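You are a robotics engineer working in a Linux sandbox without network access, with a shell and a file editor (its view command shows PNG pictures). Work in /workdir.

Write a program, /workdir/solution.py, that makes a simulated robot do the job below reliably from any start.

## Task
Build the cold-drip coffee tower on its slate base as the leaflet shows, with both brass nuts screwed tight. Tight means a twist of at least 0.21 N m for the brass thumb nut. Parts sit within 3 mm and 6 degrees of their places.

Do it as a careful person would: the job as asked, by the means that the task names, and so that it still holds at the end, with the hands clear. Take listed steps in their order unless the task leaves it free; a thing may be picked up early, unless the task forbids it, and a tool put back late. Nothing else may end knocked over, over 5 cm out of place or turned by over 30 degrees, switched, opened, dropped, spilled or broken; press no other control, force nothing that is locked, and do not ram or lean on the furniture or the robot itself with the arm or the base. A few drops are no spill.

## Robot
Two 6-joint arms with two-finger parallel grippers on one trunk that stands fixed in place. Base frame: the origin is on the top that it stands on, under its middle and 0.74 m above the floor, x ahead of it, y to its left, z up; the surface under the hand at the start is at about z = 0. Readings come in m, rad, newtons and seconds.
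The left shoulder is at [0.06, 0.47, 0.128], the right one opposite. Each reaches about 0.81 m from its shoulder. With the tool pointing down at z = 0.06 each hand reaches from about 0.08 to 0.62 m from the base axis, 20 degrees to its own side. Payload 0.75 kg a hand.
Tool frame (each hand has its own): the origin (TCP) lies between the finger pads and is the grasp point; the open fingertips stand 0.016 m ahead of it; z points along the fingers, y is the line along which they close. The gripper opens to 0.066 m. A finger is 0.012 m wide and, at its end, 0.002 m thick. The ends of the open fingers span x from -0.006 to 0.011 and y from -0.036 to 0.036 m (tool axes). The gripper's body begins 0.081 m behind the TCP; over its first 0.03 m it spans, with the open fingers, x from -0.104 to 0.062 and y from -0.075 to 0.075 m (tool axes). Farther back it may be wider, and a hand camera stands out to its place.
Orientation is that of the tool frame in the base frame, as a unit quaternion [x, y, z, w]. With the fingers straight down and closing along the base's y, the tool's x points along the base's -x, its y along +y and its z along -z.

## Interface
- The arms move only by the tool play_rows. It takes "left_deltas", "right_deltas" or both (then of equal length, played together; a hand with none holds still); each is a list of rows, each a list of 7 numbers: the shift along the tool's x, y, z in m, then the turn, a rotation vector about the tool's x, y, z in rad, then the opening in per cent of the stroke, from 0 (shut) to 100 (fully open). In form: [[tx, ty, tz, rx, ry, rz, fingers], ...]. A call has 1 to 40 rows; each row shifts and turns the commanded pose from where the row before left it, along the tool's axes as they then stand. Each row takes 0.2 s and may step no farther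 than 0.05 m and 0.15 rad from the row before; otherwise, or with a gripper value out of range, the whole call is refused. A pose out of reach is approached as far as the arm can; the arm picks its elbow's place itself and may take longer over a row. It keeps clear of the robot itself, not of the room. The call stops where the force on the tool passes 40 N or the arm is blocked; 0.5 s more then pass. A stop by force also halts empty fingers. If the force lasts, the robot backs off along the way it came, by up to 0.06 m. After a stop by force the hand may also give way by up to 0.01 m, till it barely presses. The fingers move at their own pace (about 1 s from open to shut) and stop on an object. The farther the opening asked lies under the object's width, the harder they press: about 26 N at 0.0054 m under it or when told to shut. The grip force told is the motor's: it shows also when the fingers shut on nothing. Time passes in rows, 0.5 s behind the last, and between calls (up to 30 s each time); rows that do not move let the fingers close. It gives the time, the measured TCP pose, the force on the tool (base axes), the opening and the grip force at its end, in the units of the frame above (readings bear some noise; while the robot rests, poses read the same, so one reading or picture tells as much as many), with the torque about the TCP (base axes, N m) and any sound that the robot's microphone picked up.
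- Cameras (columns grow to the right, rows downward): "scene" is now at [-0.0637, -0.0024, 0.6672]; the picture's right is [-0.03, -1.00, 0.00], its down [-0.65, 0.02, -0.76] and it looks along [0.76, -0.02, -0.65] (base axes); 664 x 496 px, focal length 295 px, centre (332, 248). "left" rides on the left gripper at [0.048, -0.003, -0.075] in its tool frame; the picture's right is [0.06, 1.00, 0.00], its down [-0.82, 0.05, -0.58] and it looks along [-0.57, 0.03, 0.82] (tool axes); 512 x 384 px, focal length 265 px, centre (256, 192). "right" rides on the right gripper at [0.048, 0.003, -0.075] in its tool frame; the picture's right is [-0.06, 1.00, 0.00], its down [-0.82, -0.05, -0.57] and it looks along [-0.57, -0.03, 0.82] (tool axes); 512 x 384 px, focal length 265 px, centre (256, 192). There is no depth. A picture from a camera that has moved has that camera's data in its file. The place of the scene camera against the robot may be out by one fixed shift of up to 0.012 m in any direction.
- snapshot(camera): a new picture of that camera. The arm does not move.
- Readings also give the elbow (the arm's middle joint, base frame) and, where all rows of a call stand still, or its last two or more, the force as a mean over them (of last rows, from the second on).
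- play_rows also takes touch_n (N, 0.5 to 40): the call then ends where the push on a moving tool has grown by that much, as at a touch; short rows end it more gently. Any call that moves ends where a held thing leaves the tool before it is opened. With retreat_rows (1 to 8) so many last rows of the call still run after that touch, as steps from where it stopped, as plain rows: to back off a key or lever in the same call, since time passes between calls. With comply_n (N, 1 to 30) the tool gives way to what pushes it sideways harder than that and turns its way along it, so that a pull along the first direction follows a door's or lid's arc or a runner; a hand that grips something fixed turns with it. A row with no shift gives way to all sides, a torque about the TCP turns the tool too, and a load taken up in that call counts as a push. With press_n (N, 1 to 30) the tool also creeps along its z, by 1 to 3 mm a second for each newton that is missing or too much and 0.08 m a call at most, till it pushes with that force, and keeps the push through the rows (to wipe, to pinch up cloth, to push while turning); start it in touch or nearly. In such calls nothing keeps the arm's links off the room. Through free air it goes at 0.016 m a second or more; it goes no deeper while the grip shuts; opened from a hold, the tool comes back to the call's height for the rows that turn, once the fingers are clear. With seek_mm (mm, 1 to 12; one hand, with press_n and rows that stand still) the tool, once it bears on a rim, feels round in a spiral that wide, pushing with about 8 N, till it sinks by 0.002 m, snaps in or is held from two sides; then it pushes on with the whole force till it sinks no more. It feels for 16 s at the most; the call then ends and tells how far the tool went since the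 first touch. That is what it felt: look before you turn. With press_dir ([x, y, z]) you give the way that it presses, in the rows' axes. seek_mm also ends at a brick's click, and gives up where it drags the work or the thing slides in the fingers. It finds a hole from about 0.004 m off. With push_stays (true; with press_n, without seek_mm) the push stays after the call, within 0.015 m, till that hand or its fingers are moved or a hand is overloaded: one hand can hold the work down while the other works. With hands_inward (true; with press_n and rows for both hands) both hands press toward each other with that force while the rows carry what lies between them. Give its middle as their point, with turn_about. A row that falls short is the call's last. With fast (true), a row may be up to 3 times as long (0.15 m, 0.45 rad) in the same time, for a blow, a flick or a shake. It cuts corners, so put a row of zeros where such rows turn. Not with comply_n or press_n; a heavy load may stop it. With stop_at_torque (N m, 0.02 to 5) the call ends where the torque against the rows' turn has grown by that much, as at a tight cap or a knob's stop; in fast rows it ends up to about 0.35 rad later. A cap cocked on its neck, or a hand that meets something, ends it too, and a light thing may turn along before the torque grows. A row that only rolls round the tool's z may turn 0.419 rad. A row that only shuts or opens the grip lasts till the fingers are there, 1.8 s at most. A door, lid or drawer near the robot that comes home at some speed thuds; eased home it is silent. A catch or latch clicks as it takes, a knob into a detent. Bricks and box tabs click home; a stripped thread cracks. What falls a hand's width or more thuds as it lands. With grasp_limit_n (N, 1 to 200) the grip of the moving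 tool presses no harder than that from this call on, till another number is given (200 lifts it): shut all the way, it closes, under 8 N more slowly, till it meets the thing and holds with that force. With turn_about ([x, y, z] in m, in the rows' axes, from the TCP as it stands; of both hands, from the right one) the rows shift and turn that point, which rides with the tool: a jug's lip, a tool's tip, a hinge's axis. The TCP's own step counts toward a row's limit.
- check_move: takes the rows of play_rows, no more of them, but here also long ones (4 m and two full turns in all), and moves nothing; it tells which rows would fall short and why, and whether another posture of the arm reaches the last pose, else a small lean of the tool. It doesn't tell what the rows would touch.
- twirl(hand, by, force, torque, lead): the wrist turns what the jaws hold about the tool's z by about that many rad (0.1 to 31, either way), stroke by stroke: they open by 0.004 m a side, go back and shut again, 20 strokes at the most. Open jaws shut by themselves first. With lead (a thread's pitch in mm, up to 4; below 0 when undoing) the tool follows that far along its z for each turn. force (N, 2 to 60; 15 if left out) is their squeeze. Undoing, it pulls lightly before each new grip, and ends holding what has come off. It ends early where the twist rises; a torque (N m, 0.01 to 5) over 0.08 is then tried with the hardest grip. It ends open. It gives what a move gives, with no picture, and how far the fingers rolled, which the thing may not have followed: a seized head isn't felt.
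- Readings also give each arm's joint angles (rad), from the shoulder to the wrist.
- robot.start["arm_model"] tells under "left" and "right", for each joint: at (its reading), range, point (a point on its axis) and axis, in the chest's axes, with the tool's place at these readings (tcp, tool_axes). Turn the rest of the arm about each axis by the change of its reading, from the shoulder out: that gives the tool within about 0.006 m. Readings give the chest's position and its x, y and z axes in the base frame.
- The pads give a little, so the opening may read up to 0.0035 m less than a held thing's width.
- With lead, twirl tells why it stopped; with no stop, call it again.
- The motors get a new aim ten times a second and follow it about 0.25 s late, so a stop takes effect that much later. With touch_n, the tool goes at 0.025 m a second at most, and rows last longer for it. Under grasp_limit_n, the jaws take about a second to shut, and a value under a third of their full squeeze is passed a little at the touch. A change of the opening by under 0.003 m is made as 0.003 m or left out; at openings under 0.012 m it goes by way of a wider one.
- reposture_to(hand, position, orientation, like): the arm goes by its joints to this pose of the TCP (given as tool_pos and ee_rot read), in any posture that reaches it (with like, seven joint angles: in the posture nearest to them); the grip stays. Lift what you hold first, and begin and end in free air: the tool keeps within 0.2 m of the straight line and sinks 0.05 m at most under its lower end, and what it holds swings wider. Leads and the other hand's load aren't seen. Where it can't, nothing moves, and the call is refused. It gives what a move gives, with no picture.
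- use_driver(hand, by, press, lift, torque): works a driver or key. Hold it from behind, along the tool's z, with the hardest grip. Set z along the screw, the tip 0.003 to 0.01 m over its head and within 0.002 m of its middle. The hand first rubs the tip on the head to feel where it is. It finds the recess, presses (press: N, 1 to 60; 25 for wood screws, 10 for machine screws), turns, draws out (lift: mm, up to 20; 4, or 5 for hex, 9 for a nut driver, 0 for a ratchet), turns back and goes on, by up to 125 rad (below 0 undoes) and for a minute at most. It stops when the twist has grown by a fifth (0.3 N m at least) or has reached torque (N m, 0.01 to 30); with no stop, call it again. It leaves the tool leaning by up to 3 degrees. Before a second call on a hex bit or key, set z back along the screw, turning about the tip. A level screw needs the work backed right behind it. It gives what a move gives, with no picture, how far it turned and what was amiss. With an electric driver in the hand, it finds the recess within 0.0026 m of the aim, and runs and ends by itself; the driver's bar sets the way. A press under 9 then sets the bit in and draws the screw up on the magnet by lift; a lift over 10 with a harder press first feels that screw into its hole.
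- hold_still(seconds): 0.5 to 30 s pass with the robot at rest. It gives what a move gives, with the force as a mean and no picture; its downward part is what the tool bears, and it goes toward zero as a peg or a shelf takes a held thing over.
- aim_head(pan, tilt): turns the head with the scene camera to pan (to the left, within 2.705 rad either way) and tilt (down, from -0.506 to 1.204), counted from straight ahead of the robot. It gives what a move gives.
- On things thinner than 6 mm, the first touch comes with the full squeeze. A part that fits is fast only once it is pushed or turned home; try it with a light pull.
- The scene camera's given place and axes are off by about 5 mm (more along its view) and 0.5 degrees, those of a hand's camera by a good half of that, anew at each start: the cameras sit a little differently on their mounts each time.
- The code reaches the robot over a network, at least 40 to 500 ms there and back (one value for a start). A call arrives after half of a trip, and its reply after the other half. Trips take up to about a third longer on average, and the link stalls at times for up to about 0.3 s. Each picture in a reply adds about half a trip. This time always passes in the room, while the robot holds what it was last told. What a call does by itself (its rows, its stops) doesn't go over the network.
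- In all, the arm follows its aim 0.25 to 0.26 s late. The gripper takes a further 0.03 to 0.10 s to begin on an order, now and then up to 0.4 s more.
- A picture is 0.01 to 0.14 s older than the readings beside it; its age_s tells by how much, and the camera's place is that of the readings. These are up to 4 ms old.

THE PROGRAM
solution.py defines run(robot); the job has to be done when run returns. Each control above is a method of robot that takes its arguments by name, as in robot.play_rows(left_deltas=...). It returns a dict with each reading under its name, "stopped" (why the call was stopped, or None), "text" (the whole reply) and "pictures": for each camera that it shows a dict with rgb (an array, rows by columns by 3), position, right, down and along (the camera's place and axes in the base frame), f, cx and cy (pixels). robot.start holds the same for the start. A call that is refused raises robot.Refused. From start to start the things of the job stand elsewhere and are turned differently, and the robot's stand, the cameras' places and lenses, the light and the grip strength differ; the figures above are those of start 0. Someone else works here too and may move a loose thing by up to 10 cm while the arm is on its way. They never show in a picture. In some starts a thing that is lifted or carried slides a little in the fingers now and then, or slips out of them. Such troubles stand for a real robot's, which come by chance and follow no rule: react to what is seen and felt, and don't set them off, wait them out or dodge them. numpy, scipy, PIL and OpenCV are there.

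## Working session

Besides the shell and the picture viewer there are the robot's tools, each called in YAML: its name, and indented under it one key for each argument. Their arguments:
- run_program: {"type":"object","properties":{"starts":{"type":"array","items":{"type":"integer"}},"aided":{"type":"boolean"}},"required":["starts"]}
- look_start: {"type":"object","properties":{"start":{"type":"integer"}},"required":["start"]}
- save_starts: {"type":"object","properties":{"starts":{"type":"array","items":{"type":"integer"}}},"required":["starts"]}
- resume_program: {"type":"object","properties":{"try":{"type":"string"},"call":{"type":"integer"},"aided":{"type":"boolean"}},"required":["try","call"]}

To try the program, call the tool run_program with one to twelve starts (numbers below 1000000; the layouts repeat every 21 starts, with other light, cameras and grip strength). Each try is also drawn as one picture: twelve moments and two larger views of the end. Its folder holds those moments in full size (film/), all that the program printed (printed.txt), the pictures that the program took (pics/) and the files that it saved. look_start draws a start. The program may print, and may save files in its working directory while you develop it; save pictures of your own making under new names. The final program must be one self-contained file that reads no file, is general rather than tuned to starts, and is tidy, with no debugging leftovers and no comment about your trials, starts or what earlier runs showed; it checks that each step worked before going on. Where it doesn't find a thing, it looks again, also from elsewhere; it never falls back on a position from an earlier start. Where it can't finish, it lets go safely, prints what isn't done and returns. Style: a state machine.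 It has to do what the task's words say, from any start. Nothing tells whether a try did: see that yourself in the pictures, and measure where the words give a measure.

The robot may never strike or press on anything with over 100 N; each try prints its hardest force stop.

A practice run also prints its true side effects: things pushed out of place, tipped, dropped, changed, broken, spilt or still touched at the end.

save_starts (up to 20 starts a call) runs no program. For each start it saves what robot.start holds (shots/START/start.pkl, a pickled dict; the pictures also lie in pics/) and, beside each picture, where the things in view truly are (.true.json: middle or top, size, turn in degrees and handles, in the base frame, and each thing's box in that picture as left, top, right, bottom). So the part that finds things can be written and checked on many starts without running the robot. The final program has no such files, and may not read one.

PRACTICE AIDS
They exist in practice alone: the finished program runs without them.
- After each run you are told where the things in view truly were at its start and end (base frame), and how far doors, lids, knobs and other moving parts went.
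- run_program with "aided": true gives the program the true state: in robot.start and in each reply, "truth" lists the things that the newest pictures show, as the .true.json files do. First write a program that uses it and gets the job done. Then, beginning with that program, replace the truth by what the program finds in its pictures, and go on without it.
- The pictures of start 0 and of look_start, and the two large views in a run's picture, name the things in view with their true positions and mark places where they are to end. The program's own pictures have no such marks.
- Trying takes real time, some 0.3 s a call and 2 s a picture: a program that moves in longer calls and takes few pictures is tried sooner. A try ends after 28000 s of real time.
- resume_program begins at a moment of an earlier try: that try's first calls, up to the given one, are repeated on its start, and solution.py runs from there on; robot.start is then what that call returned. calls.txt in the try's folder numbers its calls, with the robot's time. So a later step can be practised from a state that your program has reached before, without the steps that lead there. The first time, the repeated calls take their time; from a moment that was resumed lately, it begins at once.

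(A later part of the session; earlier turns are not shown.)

View /workdir/v/a.png

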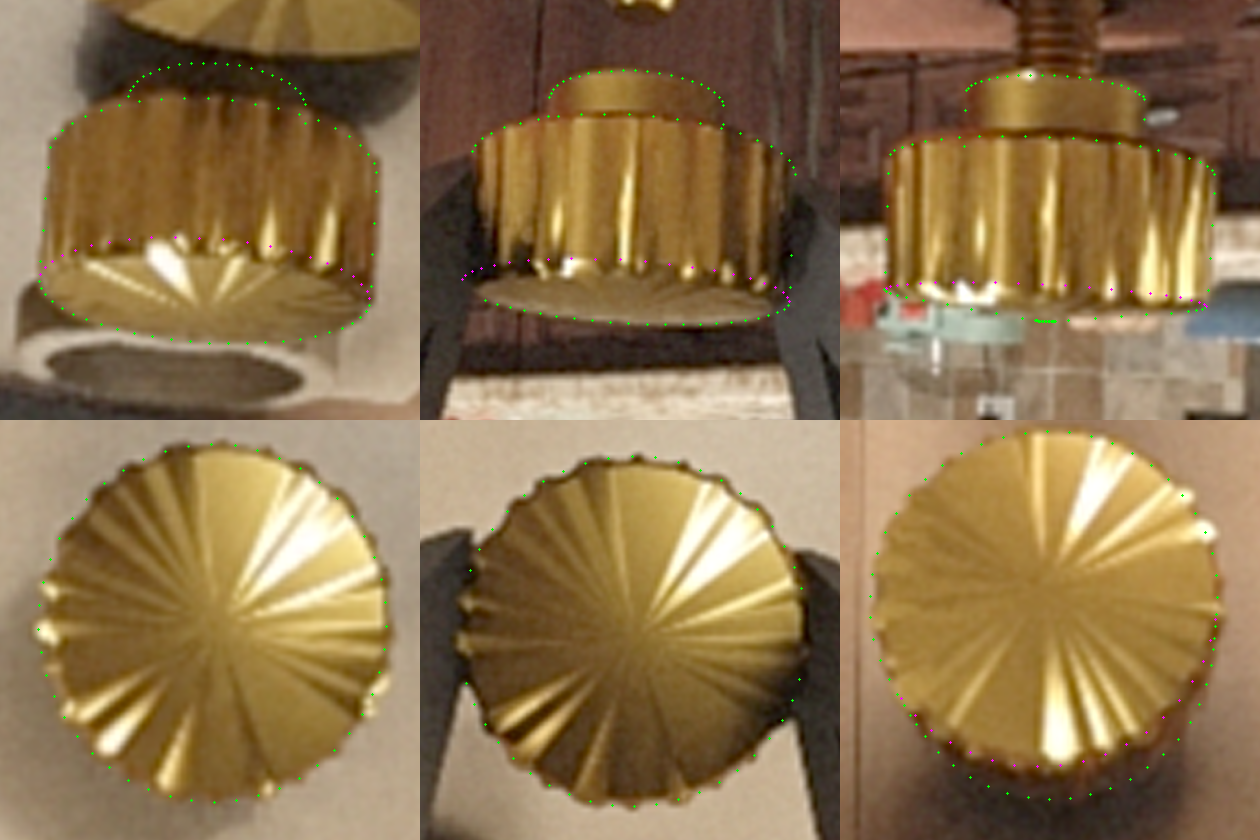

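```bash
cd /workdir && wc -l src/*
```

```text
   110 src/10_frames.py
    58 src/15_kinematics.py
   184 src/20_solids.py
    70 src/25_things.py
   116 src/27_kinds.py
   165 src/30_fitting.py
   197 src/35_scene.py
   206 src/38_finding.py
   169 src/40_arm.py
   331 src/45_planning.py
   192 src/50_bench.py
   215 src/60_skills.py
   181 src/70_machine.py
  2194 total
```

```bash
cd /workdir && cat src/10* src/20*
```

```text
import enum
from collections import Counter
from copy import copy
from dataclasses import dataclass
from functools import cache, cached_property
from itertools import islice, product, takewhile

import cv2
import numpy as np
from scipy.spatial import ConvexHull
from scipy.spatial.distance import cdist
from scipy.spatial.transform import Rotation

MM = 0.001
DEG = np.pi / 180
UP = np.array([0.0, 0.0, 1.0])


# ---------------------------------------------------------------- frames

def rot_x(a):
    c, s = np.cos(a), np.sin(a)
    return np.array([[1, 0, 0], [0, c, -s], [0, s, c]])


def rot_y(a):
    c, s = np.cos(a), np.sin(a)
    return np.array([[c, 0, s], [0, 1, 0], [-s, 0, c]])


def rot_z(a):
    c, s = np.cos(a), np.sin(a)
    return np.array([[c, -s, 0], [s, c, 0], [0, 0, 1]])


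def turn(vector):
    return cv2.Rodrigues(np.array(vector, float))[0]


def turn_vector(matrix):
    return Rotation.from_matrix(matrix).as_rotvec()


def frame(origin=(0, 0, 0), axes=None):
    pose = np.eye(4)
    pose[:3, 3] = origin
    if axes is not None:
        pose[:3, :3] = axes
    return pose


def inverse(pose):
    axes = pose[:3, :3].T
    return frame(-axes @ pose[:3, 3], axes)


def carry(pose, points):
    return np.asarray(points, float) @ pose[:3, :3].T + pose[:3, 3]


def shifted(pose, shift):
    return frame(pose[:3, 3] + shift, pose[:3, :3])


def nudged(pose, step):
    """The pose shifted by step[:3] and turned about its origin by step[3:], in outer axes."""
    return frame(pose[:3, 3] + step[:3], turn(step[3:6]) @ pose[:3, :3])


def step_between(a, b):
    return np.r_[b[:3, 3] - a[:3, 3], turn_vector(b[:3, :3] @ a[:3, :3].T)]


def norm(vector):
    return float(np.linalg.norm(vector))


def unit(vectors):
    vectors = np.asarray(vectors, float)
    return vectors / np.maximum(np.linalg.norm(vectors, axis=-1, keepdims=True), 1e-12)


def swing(a, b):
    """The shortest turn that takes direction a to direction b."""
    axis = np.cross(a, b)
    angle = np.arctan2(norm(axis), np.dot(a, b))
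    return turn(unit(axis) * angle) if norm(axis) > 1e-9 else rot_x(angle)


def angle_between(a, b):
    return np.arctan2(norm(np.cross(a, b)), np.dot(a, b))


def wrap(angle, period=2 * np.pi):
    return (angle + period / 2) % period - period / 2


def heading(vector):
    return np.arctan2(vector[1], vector[0])


def compass(angle):
    return np.array([np.cos(angle), np.sin(angle), 0.0])


def tool_axes(bearing, lean, roll=0.0):
    """Tool leaning from straight down toward a bearing; at roll 0 its camera is on the near side."""
    return rot_z(bearing) @ rot_y(np.pi - lean) @ rot_z(roll)


# ---------------------------------------------------------------- solids
# Every piece knows its signed distance (for hiding and clearance) and its edges (for fitting).

class Section:
    """Signed distance to a closed polygon, looked up in a fine grid."""
    CELL, MARGIN = 0.25 * MM, 6 * MM

    def __init__(self, polygon):
        self.low = polygon.min(0) - self.MARGIN
        self.high = polygon.max(0) + self.MARGIN
        cols, rows = np.ceil((self.high - self.low) / self.CELL).astype(int) + 1
        mask = np.zeros((rows, cols), np.uint8)
        corners = np.round((polygon - self.low) / self.CELL * 16).astype(np.int32)
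        cv2.fillPoly(mask, [corners], 1, shift=4)
        outside = cv2.distanceTransform(1 - mask, cv2.DIST_L2, cv2.DIST_MASK_PRECISE)
        inside = cv2.distanceTransform(mask, cv2.DIST_L2, cv2.DIST_MASK_PRECISE)
        self.grid = (outside - inside + mask) * self.CELL

    def distance(self, u, v):
        cu, cv = np.clip(u, self.low[0], self.high[0]), np.clip(v, self.low[1], self.high[1])
        cols = ((cu - self.low[0]) / self.CELL + 0.5).astype(int)
        rows = ((cv - self.low[1]) / self.CELL + 0.5).astype(int)
        near = self.grid[rows, cols]
        beyond = np.hypot(u - cu, v - cv)
        return np.where(beyond > 0, np.hypot(near, beyond + self.MARGIN / 2), near)


def edge_samples(starts, ends, normals_a, normals_b, spacing=3 * MM):
    """Rows of [point, direction, one face's normal, the other's, length] along straight edges."""
    lengths = np.linalg.norm(ends - starts, axis=1)
    counts = np.where(lengths > 1e-6, np.ceil(lengths / spacing), 0).astype(int)
    edge = np.repeat(np.arange(len(counts)), counts)
    share = (np.arange(len(edge)) - np.repeat(np.cumsum(counts) - counts, counts) + 0.5) / counts[edge]
    points = starts[edge] + (ends - starts)[edge] * share[:, None]
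    return np.column_stack([points, unit(ends - starts)[edge], normals_a[edge], normals_b[edge],
                            lengths[edge] / counts[edge]])


def loft_edges(rings, spacing=3 * MM):
    """Edges of the skin over closed anticlockwise rings, from the bottom face to the top face."""
    ahead = np.roll(rings, -1, axis=1)
    faces = unit(np.cross(ahead[1:] - rings[:-1], rings[1:] - ahead[:-1]))
    cap = np.zeros_like(faces[:1]) + UP
    skin = np.concatenate([-cap, faces, cap])
    around = (rings, ahead, skin[:-1], skin[1:])
    upward = (rings[:-1], rings[1:], faces, np.roll(faces, 1, axis=1))
    return np.vstack([edge_samples(*(a.reshape(-1, 3) for a in group), spacing) for group in (around, upward)])


def circle(radius, centre=(0, 0), corners=48):
    angles = np.arange(corners) * 2 * np.pi / corners
    return np.column_stack([np.cos(angles), np.sin(angles)]) * radius + centre


def rectangle(half_x, half_y, centre=(0, 0)):
    return np.array([[-1, -1], [1, -1], [1, 1], [-1, 1]]) * (half_x, half_y) + np.array(centre, float)


def at_height(outline, z):
    return np.column_stack([outline, np.full(len(outline), z)])


class Turned:
    """A round piece; its profile (radius, height in mm) runs from the bottom face to the top face."""

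    def __init__(self, profile, centre=(0, 0)):
        self.profile = np.array(profile, float) * MM
        self.centre = np.array(centre, float) * MM
        self.section = Section(np.vstack([self.profile, self.profile[::-1] * (-1, 1)]))
        self.rings = np.array([at_height(circle(r, self.centre), z) for r, z in self.profile])
        self.edges = loft_edges(self.rings)

    def distance(self, points):
        radius = np.hypot(points[:, 0] - self.centre[0], points[:, 1] - self.centre[1])
        return self.section.distance(radius, points[:, 2])


class Slab:
    """An anticlockwise outline drawn out between two heights (mm)."""

    def __init__(self, outline, bottom, top):
        outline = np.array(outline, float) * MM
        self.middle, self.half = (top + bottom) / 2 * MM, (top - bottom) / 2 * MM
        self.section = Section(outline)
        self.rings = np.array([at_height(outline, bottom * MM), at_height(outline, top * MM)])
        self.edges = loft_edges(self.rings)

    def distance(self, points):
        across = self.section.distance(points[:, 0], points[:, 1])
        along = np.abs(points[:, 2] - self.middle) - self.half
        return np.hypot(np.maximum(across, 0), np.maximum(along, 0)) + np.minimum(np.maximum(across, along), 0)


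class Block:
    """The convex hull of some corners (mm). Of its edges only the given lines are fitted."""

    def __init__(self, corners, lines=()):
        corners = np.array(corners, float) * MM
        self.planes = np.unique(ConvexHull(corners).equations.round(5), axis=0)
        self.rings = corners[None]
        starts, ends = np.reshape(lines, (-1, 2, 3)).transpose(1, 0, 2) * MM
        self.edges = edge_samples(starts, ends, starts * 0 + UP, starts * 0 - UP, 1.5 * MM)

    def distance(self, points):
        return (points @ self.planes[:, :3].T + self.planes[:, 3]).max(1)


def box(low, high):
    return Block([(x, y, z) for x in (low[0], high[0]) for y in (low[1], high[1]) for z in (low[2], high[2])])


class Solid:
    """Pieces put together, less the holes cut into them."""
    CREASE = np.cos(42 * DEG)

    def __init__(self, pieces, holes=(), halo=0.5 * MM):
        self.pieces, self.holes, self.halo = pieces, holes, halo
        self.corners = np.vstack([piece.rings.reshape(-1, 3) for piece in pieces])
        self.centre = (self.corners.min(0) + self.corners.max(0)) / 2
        self.radius = np.linalg.norm(self.corners - self.centre, axis=1).max()
        edges = np.vstack([piece.edges for piece in pieces] + [self.hole_edges(hole) for hole in holes])
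        self.edges = edges[np.abs(self.distance(edges[:, :3])) < 0.5 * MM]
        self.creased = (self.edges[:, 6:9] * self.edges[:, 9:12]).sum(1) < self.CREASE

    @staticmethod
    def hole_edges(hole):
        edges = hole.edges.copy()
        for normal in (edges[:, 6:9], edges[:, 9:12]):
            normal[:, :2] *= -1
        return edges

    def distance(self, points):
        near = np.min([piece.distance(points) for piece in self.pieces], axis=0)
        for hole in self.holes:
            near = np.maximum(near, -hole.distance(points))
        return near

    def standing(self, spot, axes):
        """Its pose with these axes, its middle over a spot and its lowest point on the table."""
        middle = axes @ self.centre
        return frame((spot[0] - middle[0], spot[1] - middle[1], -(self.corners @ axes[2]).min()), axes)

    @cached_property
    def hull(self):
        return Block(self.corners / MM)

    @cache
    def skin(self, spacing):
        """Points all over the surface, about that far apart."""
        low, high = self.corners.min(0) - spacing / 2, self.corners.max(0) + spacing / 2
        counts = np.ceil((high - low) / spacing).astype(int) + 1
        points = np.stack(np.meshgrid(*map(np.linspace, low, high, counts)), -1).reshape(-1, 3)
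        points = points[np.abs(self.distance(points) - 0.4 * spacing) < 0.6 * spacing]
        for _ in range(4):
            slope = [self.distance(points + nudge) - self.distance(points - nudge) for nudge in np.eye(3) * 0.5 * MM]
            points = points - unit(np.transpose(slope)) * self.distance(points)[:, None]
        return points

    def outline(self, eye):
        """The edge samples that would show from a point, and which of them border on what lies behind."""
        sight = eye - self.edges[:, :3]
        front_a = (sight * self.edges[:, 6:9]).sum(1) > 0
        front_b = (sight * self.edges[:, 9:12]).sum(1) > 0
        shows = (front_a != front_b) | (self.creased & front_a)
        return self.edges[shows], (front_a != front_b)[shows]

    def hides(self, points, eye, margin=-0.3 * MM):
        """Which points have this solid between them and the eye."""
        length = np.linalg.norm(eye - points, axis=1)
        rays = (eye - points) / length[:, None]
        nearest = ((self.centre - points) * rays).sum(1)
        chord = (self.radius + margin) ** 2 - ((self.centre - points) ** 2).sum(1) + nearest ** 2
        half = np.sqrt(np.maximum(chord, 0))
        along, end = np.maximum(nearest - half, 1.2 * MM), np.minimum(nearest + half, length - 12 * MM)
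        hidden = np.zeros(len(points), bool)
        live = np.flatnonzero(along < end)
        while len(live):
            gap = self.distance(points[live] + rays[live] * along[live, None]) - margin
            hidden[live] = gap < 0
            along[live] += np.maximum(gap, 1.5 * MM)
            live = live[(gap >= 0) & (along[live] < end[live])]
        return hidden
```

```bash
cd /workdir && cat src/15* src/25* src/27*
```

```text
# ---------------------------------------------------------------- arm kinematics (in the shoulder's frame)

SHOULDERS = {"left": np.array([0.06, 0.47, 0.128]), "right": np.array([0.06, -0.47, 0.128])}
JOINT_SIGNS = {"left": np.array([-1, 1, 1, -1, 1, -1]), "right": np.ones(6)}
UPPER_ARM = np.array([0.05955, 0, 0.3])
FOREARM = 0.3
HAND_LENGTH = 0.1997
FULL_OPEN, EMPTY = 66 * MM, 3 * MM
LEVERS = np.array([0.55, 0.55, 0.42, 0.2, 0.22, 0.12])  # about how far each joint moves the hand per radian
# Narrower than the true ranges: the elbow and the wrist are kept from stretching straight.
JOINT_LOW = np.array([-1.75, -1.3, 0.42, -2.9, 0.22, -3.0])
JOINT_HIGH = np.array([1.75, 1.19, 2.85, 2.9, 2.16, 3.0])


def stride(a, b):
    return norm((a - b) * LEVERS)


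def link_frames(q):
    """The frames that turn with the six joints; the last one lies at the tool's point."""
    waist = rot_z(q[0])
    upper = waist @ rot_y(q[1])
    fore = upper @ rot_y(q[2])
    elbow = upper @ UPPER_ARM
    wrist = elbow + fore[:, 2] * FOREARM
    rolled = fore @ rot_z(q[3])
    bent = rolled @ rot_y(q[4])
    return [frame(axes=waist), frame(axes=upper), frame(elbow, fore), frame(wrist, rolled), frame(wrist, bent),
            frame(wrist + bent[:, 2] * HAND_LENGTH, bent @ rot_z(q[5]))]


def joint_twists(frames):
    """Columns of [shift of the origin, turn] for one radian of each joint."""
    axes = np.array([link[:3, axis] for link, axis in zip(frames, (2, 1, 1, 2, 1, 2))])
    return np.hstack([np.cross([link[:3, 3] for link in frames], axes), axes]).T


def jacobian(frames, point):
    """Columns of [shift of a point on the tool, turn] for one radian of each joint."""
    twists = joint_twists(frames)
    return np.vstack([twists[:3] + np.cross(twists[3:].T, point).T, twists[3:]])


def joint_angles(pose):
    """The angles that give a tool pose with the elbow up, or None beyond the arm's length."""
    wrist = pose[:3, 3] - pose[:3, 2] * HAND_LENGTH
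    upper, kink = norm(UPPER_ARM), np.arctan2(UPPER_ARM[0], UPPER_ARM[2])
    cosine = (wrist @ wrist - upper ** 2 - FOREARM ** 2) / (2 * upper * FOREARM)
    if abs(cosine) > 1:
        return None
    bend, waist = np.arccos(cosine), heading(wrist)
    shoulder = (np.arctan2(np.hypot(*wrist[:2]), wrist[2]) - kink
                - np.arctan2(FOREARM * np.sin(bend), upper + FOREARM * cosine))
    rest = (rot_z(waist) @ rot_y(shoulder + bend + kink)).T @ pose[:3, :3]
    return np.array([waist, shoulder, bend + kink, heading(rest[:, 2]),
                     np.arccos(np.clip(rest[2, 2], -1, 1)), np.arctan2(rest[2, 1], -rest[2, 0])])


# ---------------------------------------------------------------- the hand and the things (mm)

def finger(side):
    """One finger in the tool's frame with the jaws shut."""
    near_tip, far_tip, outer_tip = (8.3, 0, 15.8), (-1.5, 0, 15.9), (8.3, 1.55, 15.8)
    far_inner, near_outer = (-18.2, 4.67, -30), (15.3, 18, -20)
    corners = [near_tip, far_tip, outer_tip, (-1.5, 1.55, 15.9), far_inner, near_outer, (-14.4, 18, -20),
               (19, 5, -38), (19, 24, -38), (-26.9, 7, -55), (-26.9, 24, -55), (19, 7, -55), (19, 24, -55)]
    lines = [(near_tip, far_tip), (far_tip, far_inner), (outer_tip, near_outer)]
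    flip = np.array([1, side, 1])
    return Solid([Block(corners * flip, lines * flip), box(*(((-22, 7, -75), (25, 25, -36)) * flip))], halo=1.2 * MM)


def shelf(boss, middle, ends):
    cap, neck = np.linspace(-np.pi / 2, np.pi / 2, 17), np.arcsin(16 / boss)
    bulge = np.linspace(neck, np.pi - neck, 19)
    half = np.vstack([np.column_stack([POST_X + 16 * np.cos(cap), 16 * np.sin(cap)]),
                      np.column_stack([np.cos(bulge), np.sin(bulge)]) * boss])
    holes = [Turned([(r, 0.3), (r, 9.7)], (x, 0)) for x, r in ((0, middle), (-POST_X, ends), (POST_X, ends))]
    return Solid([Slab(np.vstack([half, -half]), 0.3, 9.7)], holes)


def ring_seat(x, y, outer, top):
    return Turned([(outer - 4, 8), (outer, 8), (outer, top), (outer - 4, top), (outer - 4, 8)], (x, y))


def turned(*profile):
    return Solid([Turned(profile)])


FINGERS = {side: finger(side) for side in (1, -1)}
GRIPPER = Solid([box((-25, -72, -100), (25, 72, -71)), box((-26, -26, -222), (26, 26, -100)),
                 box((-104, -23, -134), (-26, 23, -90)), box((38, -13, -92), (62, 13, -72))])

FOREARM_HULL = Solid([box((-42, -42, -40), (42, 42, 330))])

POST_X = 65.0
BASE = Solid([Slab(rectangle(94.8, 59.7), 1.7, 26.3)],
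             [Turned([(28.7, 21), (28.7, 26.3)])]
             + [Slab(rectangle(7.4, 7.4, (x, 0)), 6, 26.3) for x in (-POST_X, POST_X)])
FRAME_BOARD = Solid([Slab(rectangle(139.6, 129.5), 0, 7.8)]
                    + [box((x - half, y - 4, 7.8), (x + half, y + 4, 15.6))
                       for half, x, y in ((72.5, 52, 42), (72.5, 52, -42), (40, -81, -5), (40, -81, -65))])
GLASS_BOARD = Solid([Slab(rectangle(139.6, 129.5), 0, 8)]
                    + [ring_seat(*seat) for seat in
                       ((-98, -5, 22, 28), (0, -5, 25.1, 40.8), (98, -5, 16.9, 37), (0, 85, 28.7, 40.7),
                        (98, 85, 14.1, 21.2), (-98, -90, 21.3, 16), (98, -90, 22, 14.6))])
LEAFLET = Solid([Block([(x, y, z) for x in (-210, 210) for y, z in ((-97, 4), (-93, 0), (50, 261), (46, 265))],
                       [((-210, y, z), (210, y, z)) for y, z in ((46, 265), (-97, 4))]
                       + [((x, 46, 265), (x, -97, 4)) for x in (-210, 210)]),
                 Slab(rectangle(210, 93, (0, 4)), 0, 2),
                 Block([(x, y, z) for x in (-140, 140) for y, z in ((-90, 2), (85, 2), (50, 250))])])

POST = Solid([Slab(rectangle(6.9, 6.9), -18, 0), Slab(rectangle(9.95, 9.95), 0, 99.8),
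              Turned([(7.4, 99.8), (7.4, 179.8), (3.6, 179.8), (3.6, 202), (2, 204)])])
WIDE_SHELF = shelf(33, 25.2, 8.6)
NARROW_SHELF = shelf(23, 13.2, 5)
CARAFE = turned((25.9, 0), (27.9, 2), (27.9, 41), (26.2, 48.5), (22.4, 56.4), (22.4, 62.7), (19.3, 62.7), (19.3, 4))
FUNNEL = turned((8, 0), (17, 12), (17, 17.3), (26.1, 17.3), (26.1, 29.6), (22, 29.6), (1.8, 8))
BEAKER = turned((20, 0), (23.5, 5.5), (23.5, 33), (28.8, 33), (28.8, 45.5), (21.7, 45.5), (21.7, 4))
SIEVE = turned((16.8, 0), (20.2, 5.1), (20.2, 30.7), (24.8, 30.7), (24.8, 39.7), (17.8, 39.7), (17.8, 4))
SPREADER = turned((14.4, 0), (16.5, 2.7), (16.5, 7.5), (21.9, 7.5), (21.9, 10), (7.4, 11.3), (7.4, 24))
NUT = turned((4.5, 13), (4.5, 0), (7.6, 0), (7.6, 6), (13.9, 6), (13.9, 16.9), (1, 18.7))
DRIPPER = turned((1.8, 0), (3.3, 10.5), (9.3, 12.6), (12.1, 18), (12.1, 28.3), (17.7, 28.3), (17.7, 43.9),
                 (10.8, 43.9), (10.8, 30))
GLOBE = turned((7.3, 0), (9, 2.1), (9, 11.8), (20.3, 14.9), (27, 25.2), (27.7, 34.2), (27.7, 43.1), (26.4, 51.8),
               (21.3, 61), (21.3, 68), (18.5, 68), (18.5, 20))
STOPPER = turned((15, 0), (17.5, 3), (17.5, 7), (21.9, 7), (21.9, 10), (7.4, 11.7), (7.4, 24.3))


# ---------------------------------------------------------------- kinds of parts and how to hold them

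PAD = np.array([3.0, 0.0, 8.0]) * MM


@dataclass(eq=False)
class Hold:
    local: np.ndarray  # the tool in the part's frame
    width: float
    cost: float = 0.0
    slack: float = 14 * MM

    @property
    def opening(self):
        return min(self.width + self.slack, FULL_OPEN)


def holds(spot, low, high, width, leans, cost=0.0, blind=0.0):
    """Holds across a band between two heights (mm), with the fingertips kept short of its far end.

    It costs blind more where the camera is on the low side and cannot look down on the part.
    """
    found = []
    for lean in np.array(leans) * DEG:
        tips = 2 + 8 * abs(np.cos(lean)) + 5.3 * abs(np.sin(lean))
        height = max((low + high) / 2, low + tips) if abs(lean) < 100 * DEG else min((low + high) / 2, high - tips)
        awkward = (max(0, min(abs(lean), np.pi - abs(lean)) - 35 * DEG) / (45 * DEG)) ** 2
        found += [Hold(frame(np.array([*spot, height]) * MM, tool_axes(0, lean, roll)) @ frame(-PAD), width * MM,
                       cost + awkward + extra) for roll, extra in ((0, blind), (np.pi, 0))]
    return found


def round_holds(low, high, width, cost=0.0):
    leans = (0, 12, 24, 33, 42, 50, 57, 62, 75, 90, 105, 120, 135, 150, 170)
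    return holds((0, 0), low, high, width, leans, cost, 1.2)


def also_snug(wide):
    """These holds, and the same with the jaws barely open, for tight corners."""
    return wide + [Hold(hold.local, hold.width, hold.cost + 0.8, 8 * MM) for hold in wide]


# The nut is turned from deeper between the pads, where the jaws can slip round it without losing it.
NUT_HOLDS = [Hold(shifted(hold.local, (6 * MM * hold.local[0, 2], 0, 0)), hold.width, slack=12 * MM)
             for hold in holds((0, 0), 3, 19, 27.8, (42, 50, 57, 64))]


@dataclass(eq=False)
class Kind:
    name: str
    solid: Solid
    colours: str
    holds: list = ()
    sink: float = 0.0  # how far it goes down into or over what takes it; none for what stays flat on the table
    folds: int = 24  # in how many turns about its z it looks the same; 24 stands for round

    @property
    def round(self):
        return self.folds == 24

    @property
    def rest(self):
        return rot_y(np.pi / 2) if self.name == "post" else np.eye(3)

    @property
    def spine(self):
        """The axis that comes to lie midway between the jaws."""
        return np.eye(3)[0 if self.folds == 2 else 2]

    @property
    def turns(self):
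        return [frame(axes=rot_z(k * 2 * np.pi / self.folds)) for k in range(self.folds)]

    def doubt(self, mm):
        """Standard deviations for the pose of such a thing whose place is known to about that many millimetres."""
        if not self.sink:
            return spread((mm, mm, 0), (0, 0, 0.6 * mm))
        return spread((mm, mm, mm / 2), mm * (1.2 if self.round else 0.5))


KINDS = {kind.name: kind for kind in (
    Kind("base", BASE, "slate", holds((0, 44), 19.5, 19.5, 31.5, (-50, -38, -25, -10, 10, 25, 38, 50)), folds=2),
    Kind("frame board", FRAME_BOARD, "birch", folds=1),
    Kind("glassware board", GLASS_BOARD, "birch", folds=1),
    Kind("leaflet", LEAFLET, "china", folds=1),
    Kind("post", POST, "cherry", holds((0, 0), 70, 90, 19.6, (58, 66, 75, 85, 95, 110, 125), blind=4), 19 * MM, 4),
    Kind("wide shelf", WIDE_SHELF, "cherry", holds((-60, 0), -4, 10, 32, (25, 30, 35, 45, 55))
         + holds((43, 0), -0.5, 10, 32, (10, 20, 30), 0.5), 104 * MM, 2),
    Kind("narrow shelf", NARROW_SHELF, "cherry", holds((-58, 0), -4, 10, 32, (10, 25, 35, 45, 55), 0.3)
         + holds((-35, 0), -0.5, 10, 32, (0, 12, 25, 35, 45)), 24 * MM, 2),
    Kind("carafe", CARAFE, "amber", round_holds(22, 41, 55.8) + round_holds(53, 63, 45.5, 1.5), 6 * MM),
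    Kind("funnel", FUNNEL, "china", round_holds(15, 29.6, 52.2), 18 * MM),
    Kind("beaker", BEAKER, "glass", round_holds(33, 45.5, 57.6), 33 * MM),
    Kind("sieve", SIEVE, "steel black china", round_holds(30.7, 39.7, 49.6), 31 * MM),
    Kind("spreader", SPREADER, "black", round_holds(11.5, 24, 14.8) + round_holds(1, 16, 43.8, 3), 8 * MM),
    Kind("nut", NUT, "brass", also_snug(round_holds(3, 19, 27.8)), 7 * MM),
    Kind("dripper", DRIPPER, "brass", also_snug(round_holds(29, 43.9, 35.4)), 29 * MM),
    Kind("globe", GLOBE, "blue", round_holds(28, 46, 55.4), 12 * MM),
    Kind("stopper", STOPPER, "cherry", round_holds(11.7, 24.3, 14.8) + round_holds(1, 16, 43.8, 3), 7 * MM))}


class Step:
    """Where a part goes in the base's frame (mm), and the numbers of the earlier steps whose parts take it."""

    def __init__(self, name, x, z, *under):
        self.kind, self.local, self.under = KINDS[name], frame((x * MM, 0, z * MM)), under


# The leaflet's order. A nut is given as set on its thread, from where it is screwed down.
STEPS = [Step("post", POST_X, 26.4), Step("post", -POST_X, 26.4), Step("carafe", 0, 21), Step("funnel", 0, 68.2, 2),
         Step("wide shelf", 0, 126.8, 0, 1), Step("beaker", 0, 105, 4), Step("sieve", 0, 120.8, 5),
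         Step("spreader", 0, 153.6, 6), Step("narrow shelf", 0, 206.8, 0, 1), Step("nut", POST_X, 224, 0),
         Step("nut", -POST_X, 224, 1), Step("dripper", 0, 189, 8), Step("globe", 0, 222, 11), Step("stopper", 0, 283, 12)]
NUT_SET, NUT_TRAVEL, NUT_PITCH, TIGHT = 224 * MM, 7.4 * MM, 1.25 * MM, 0.21
```

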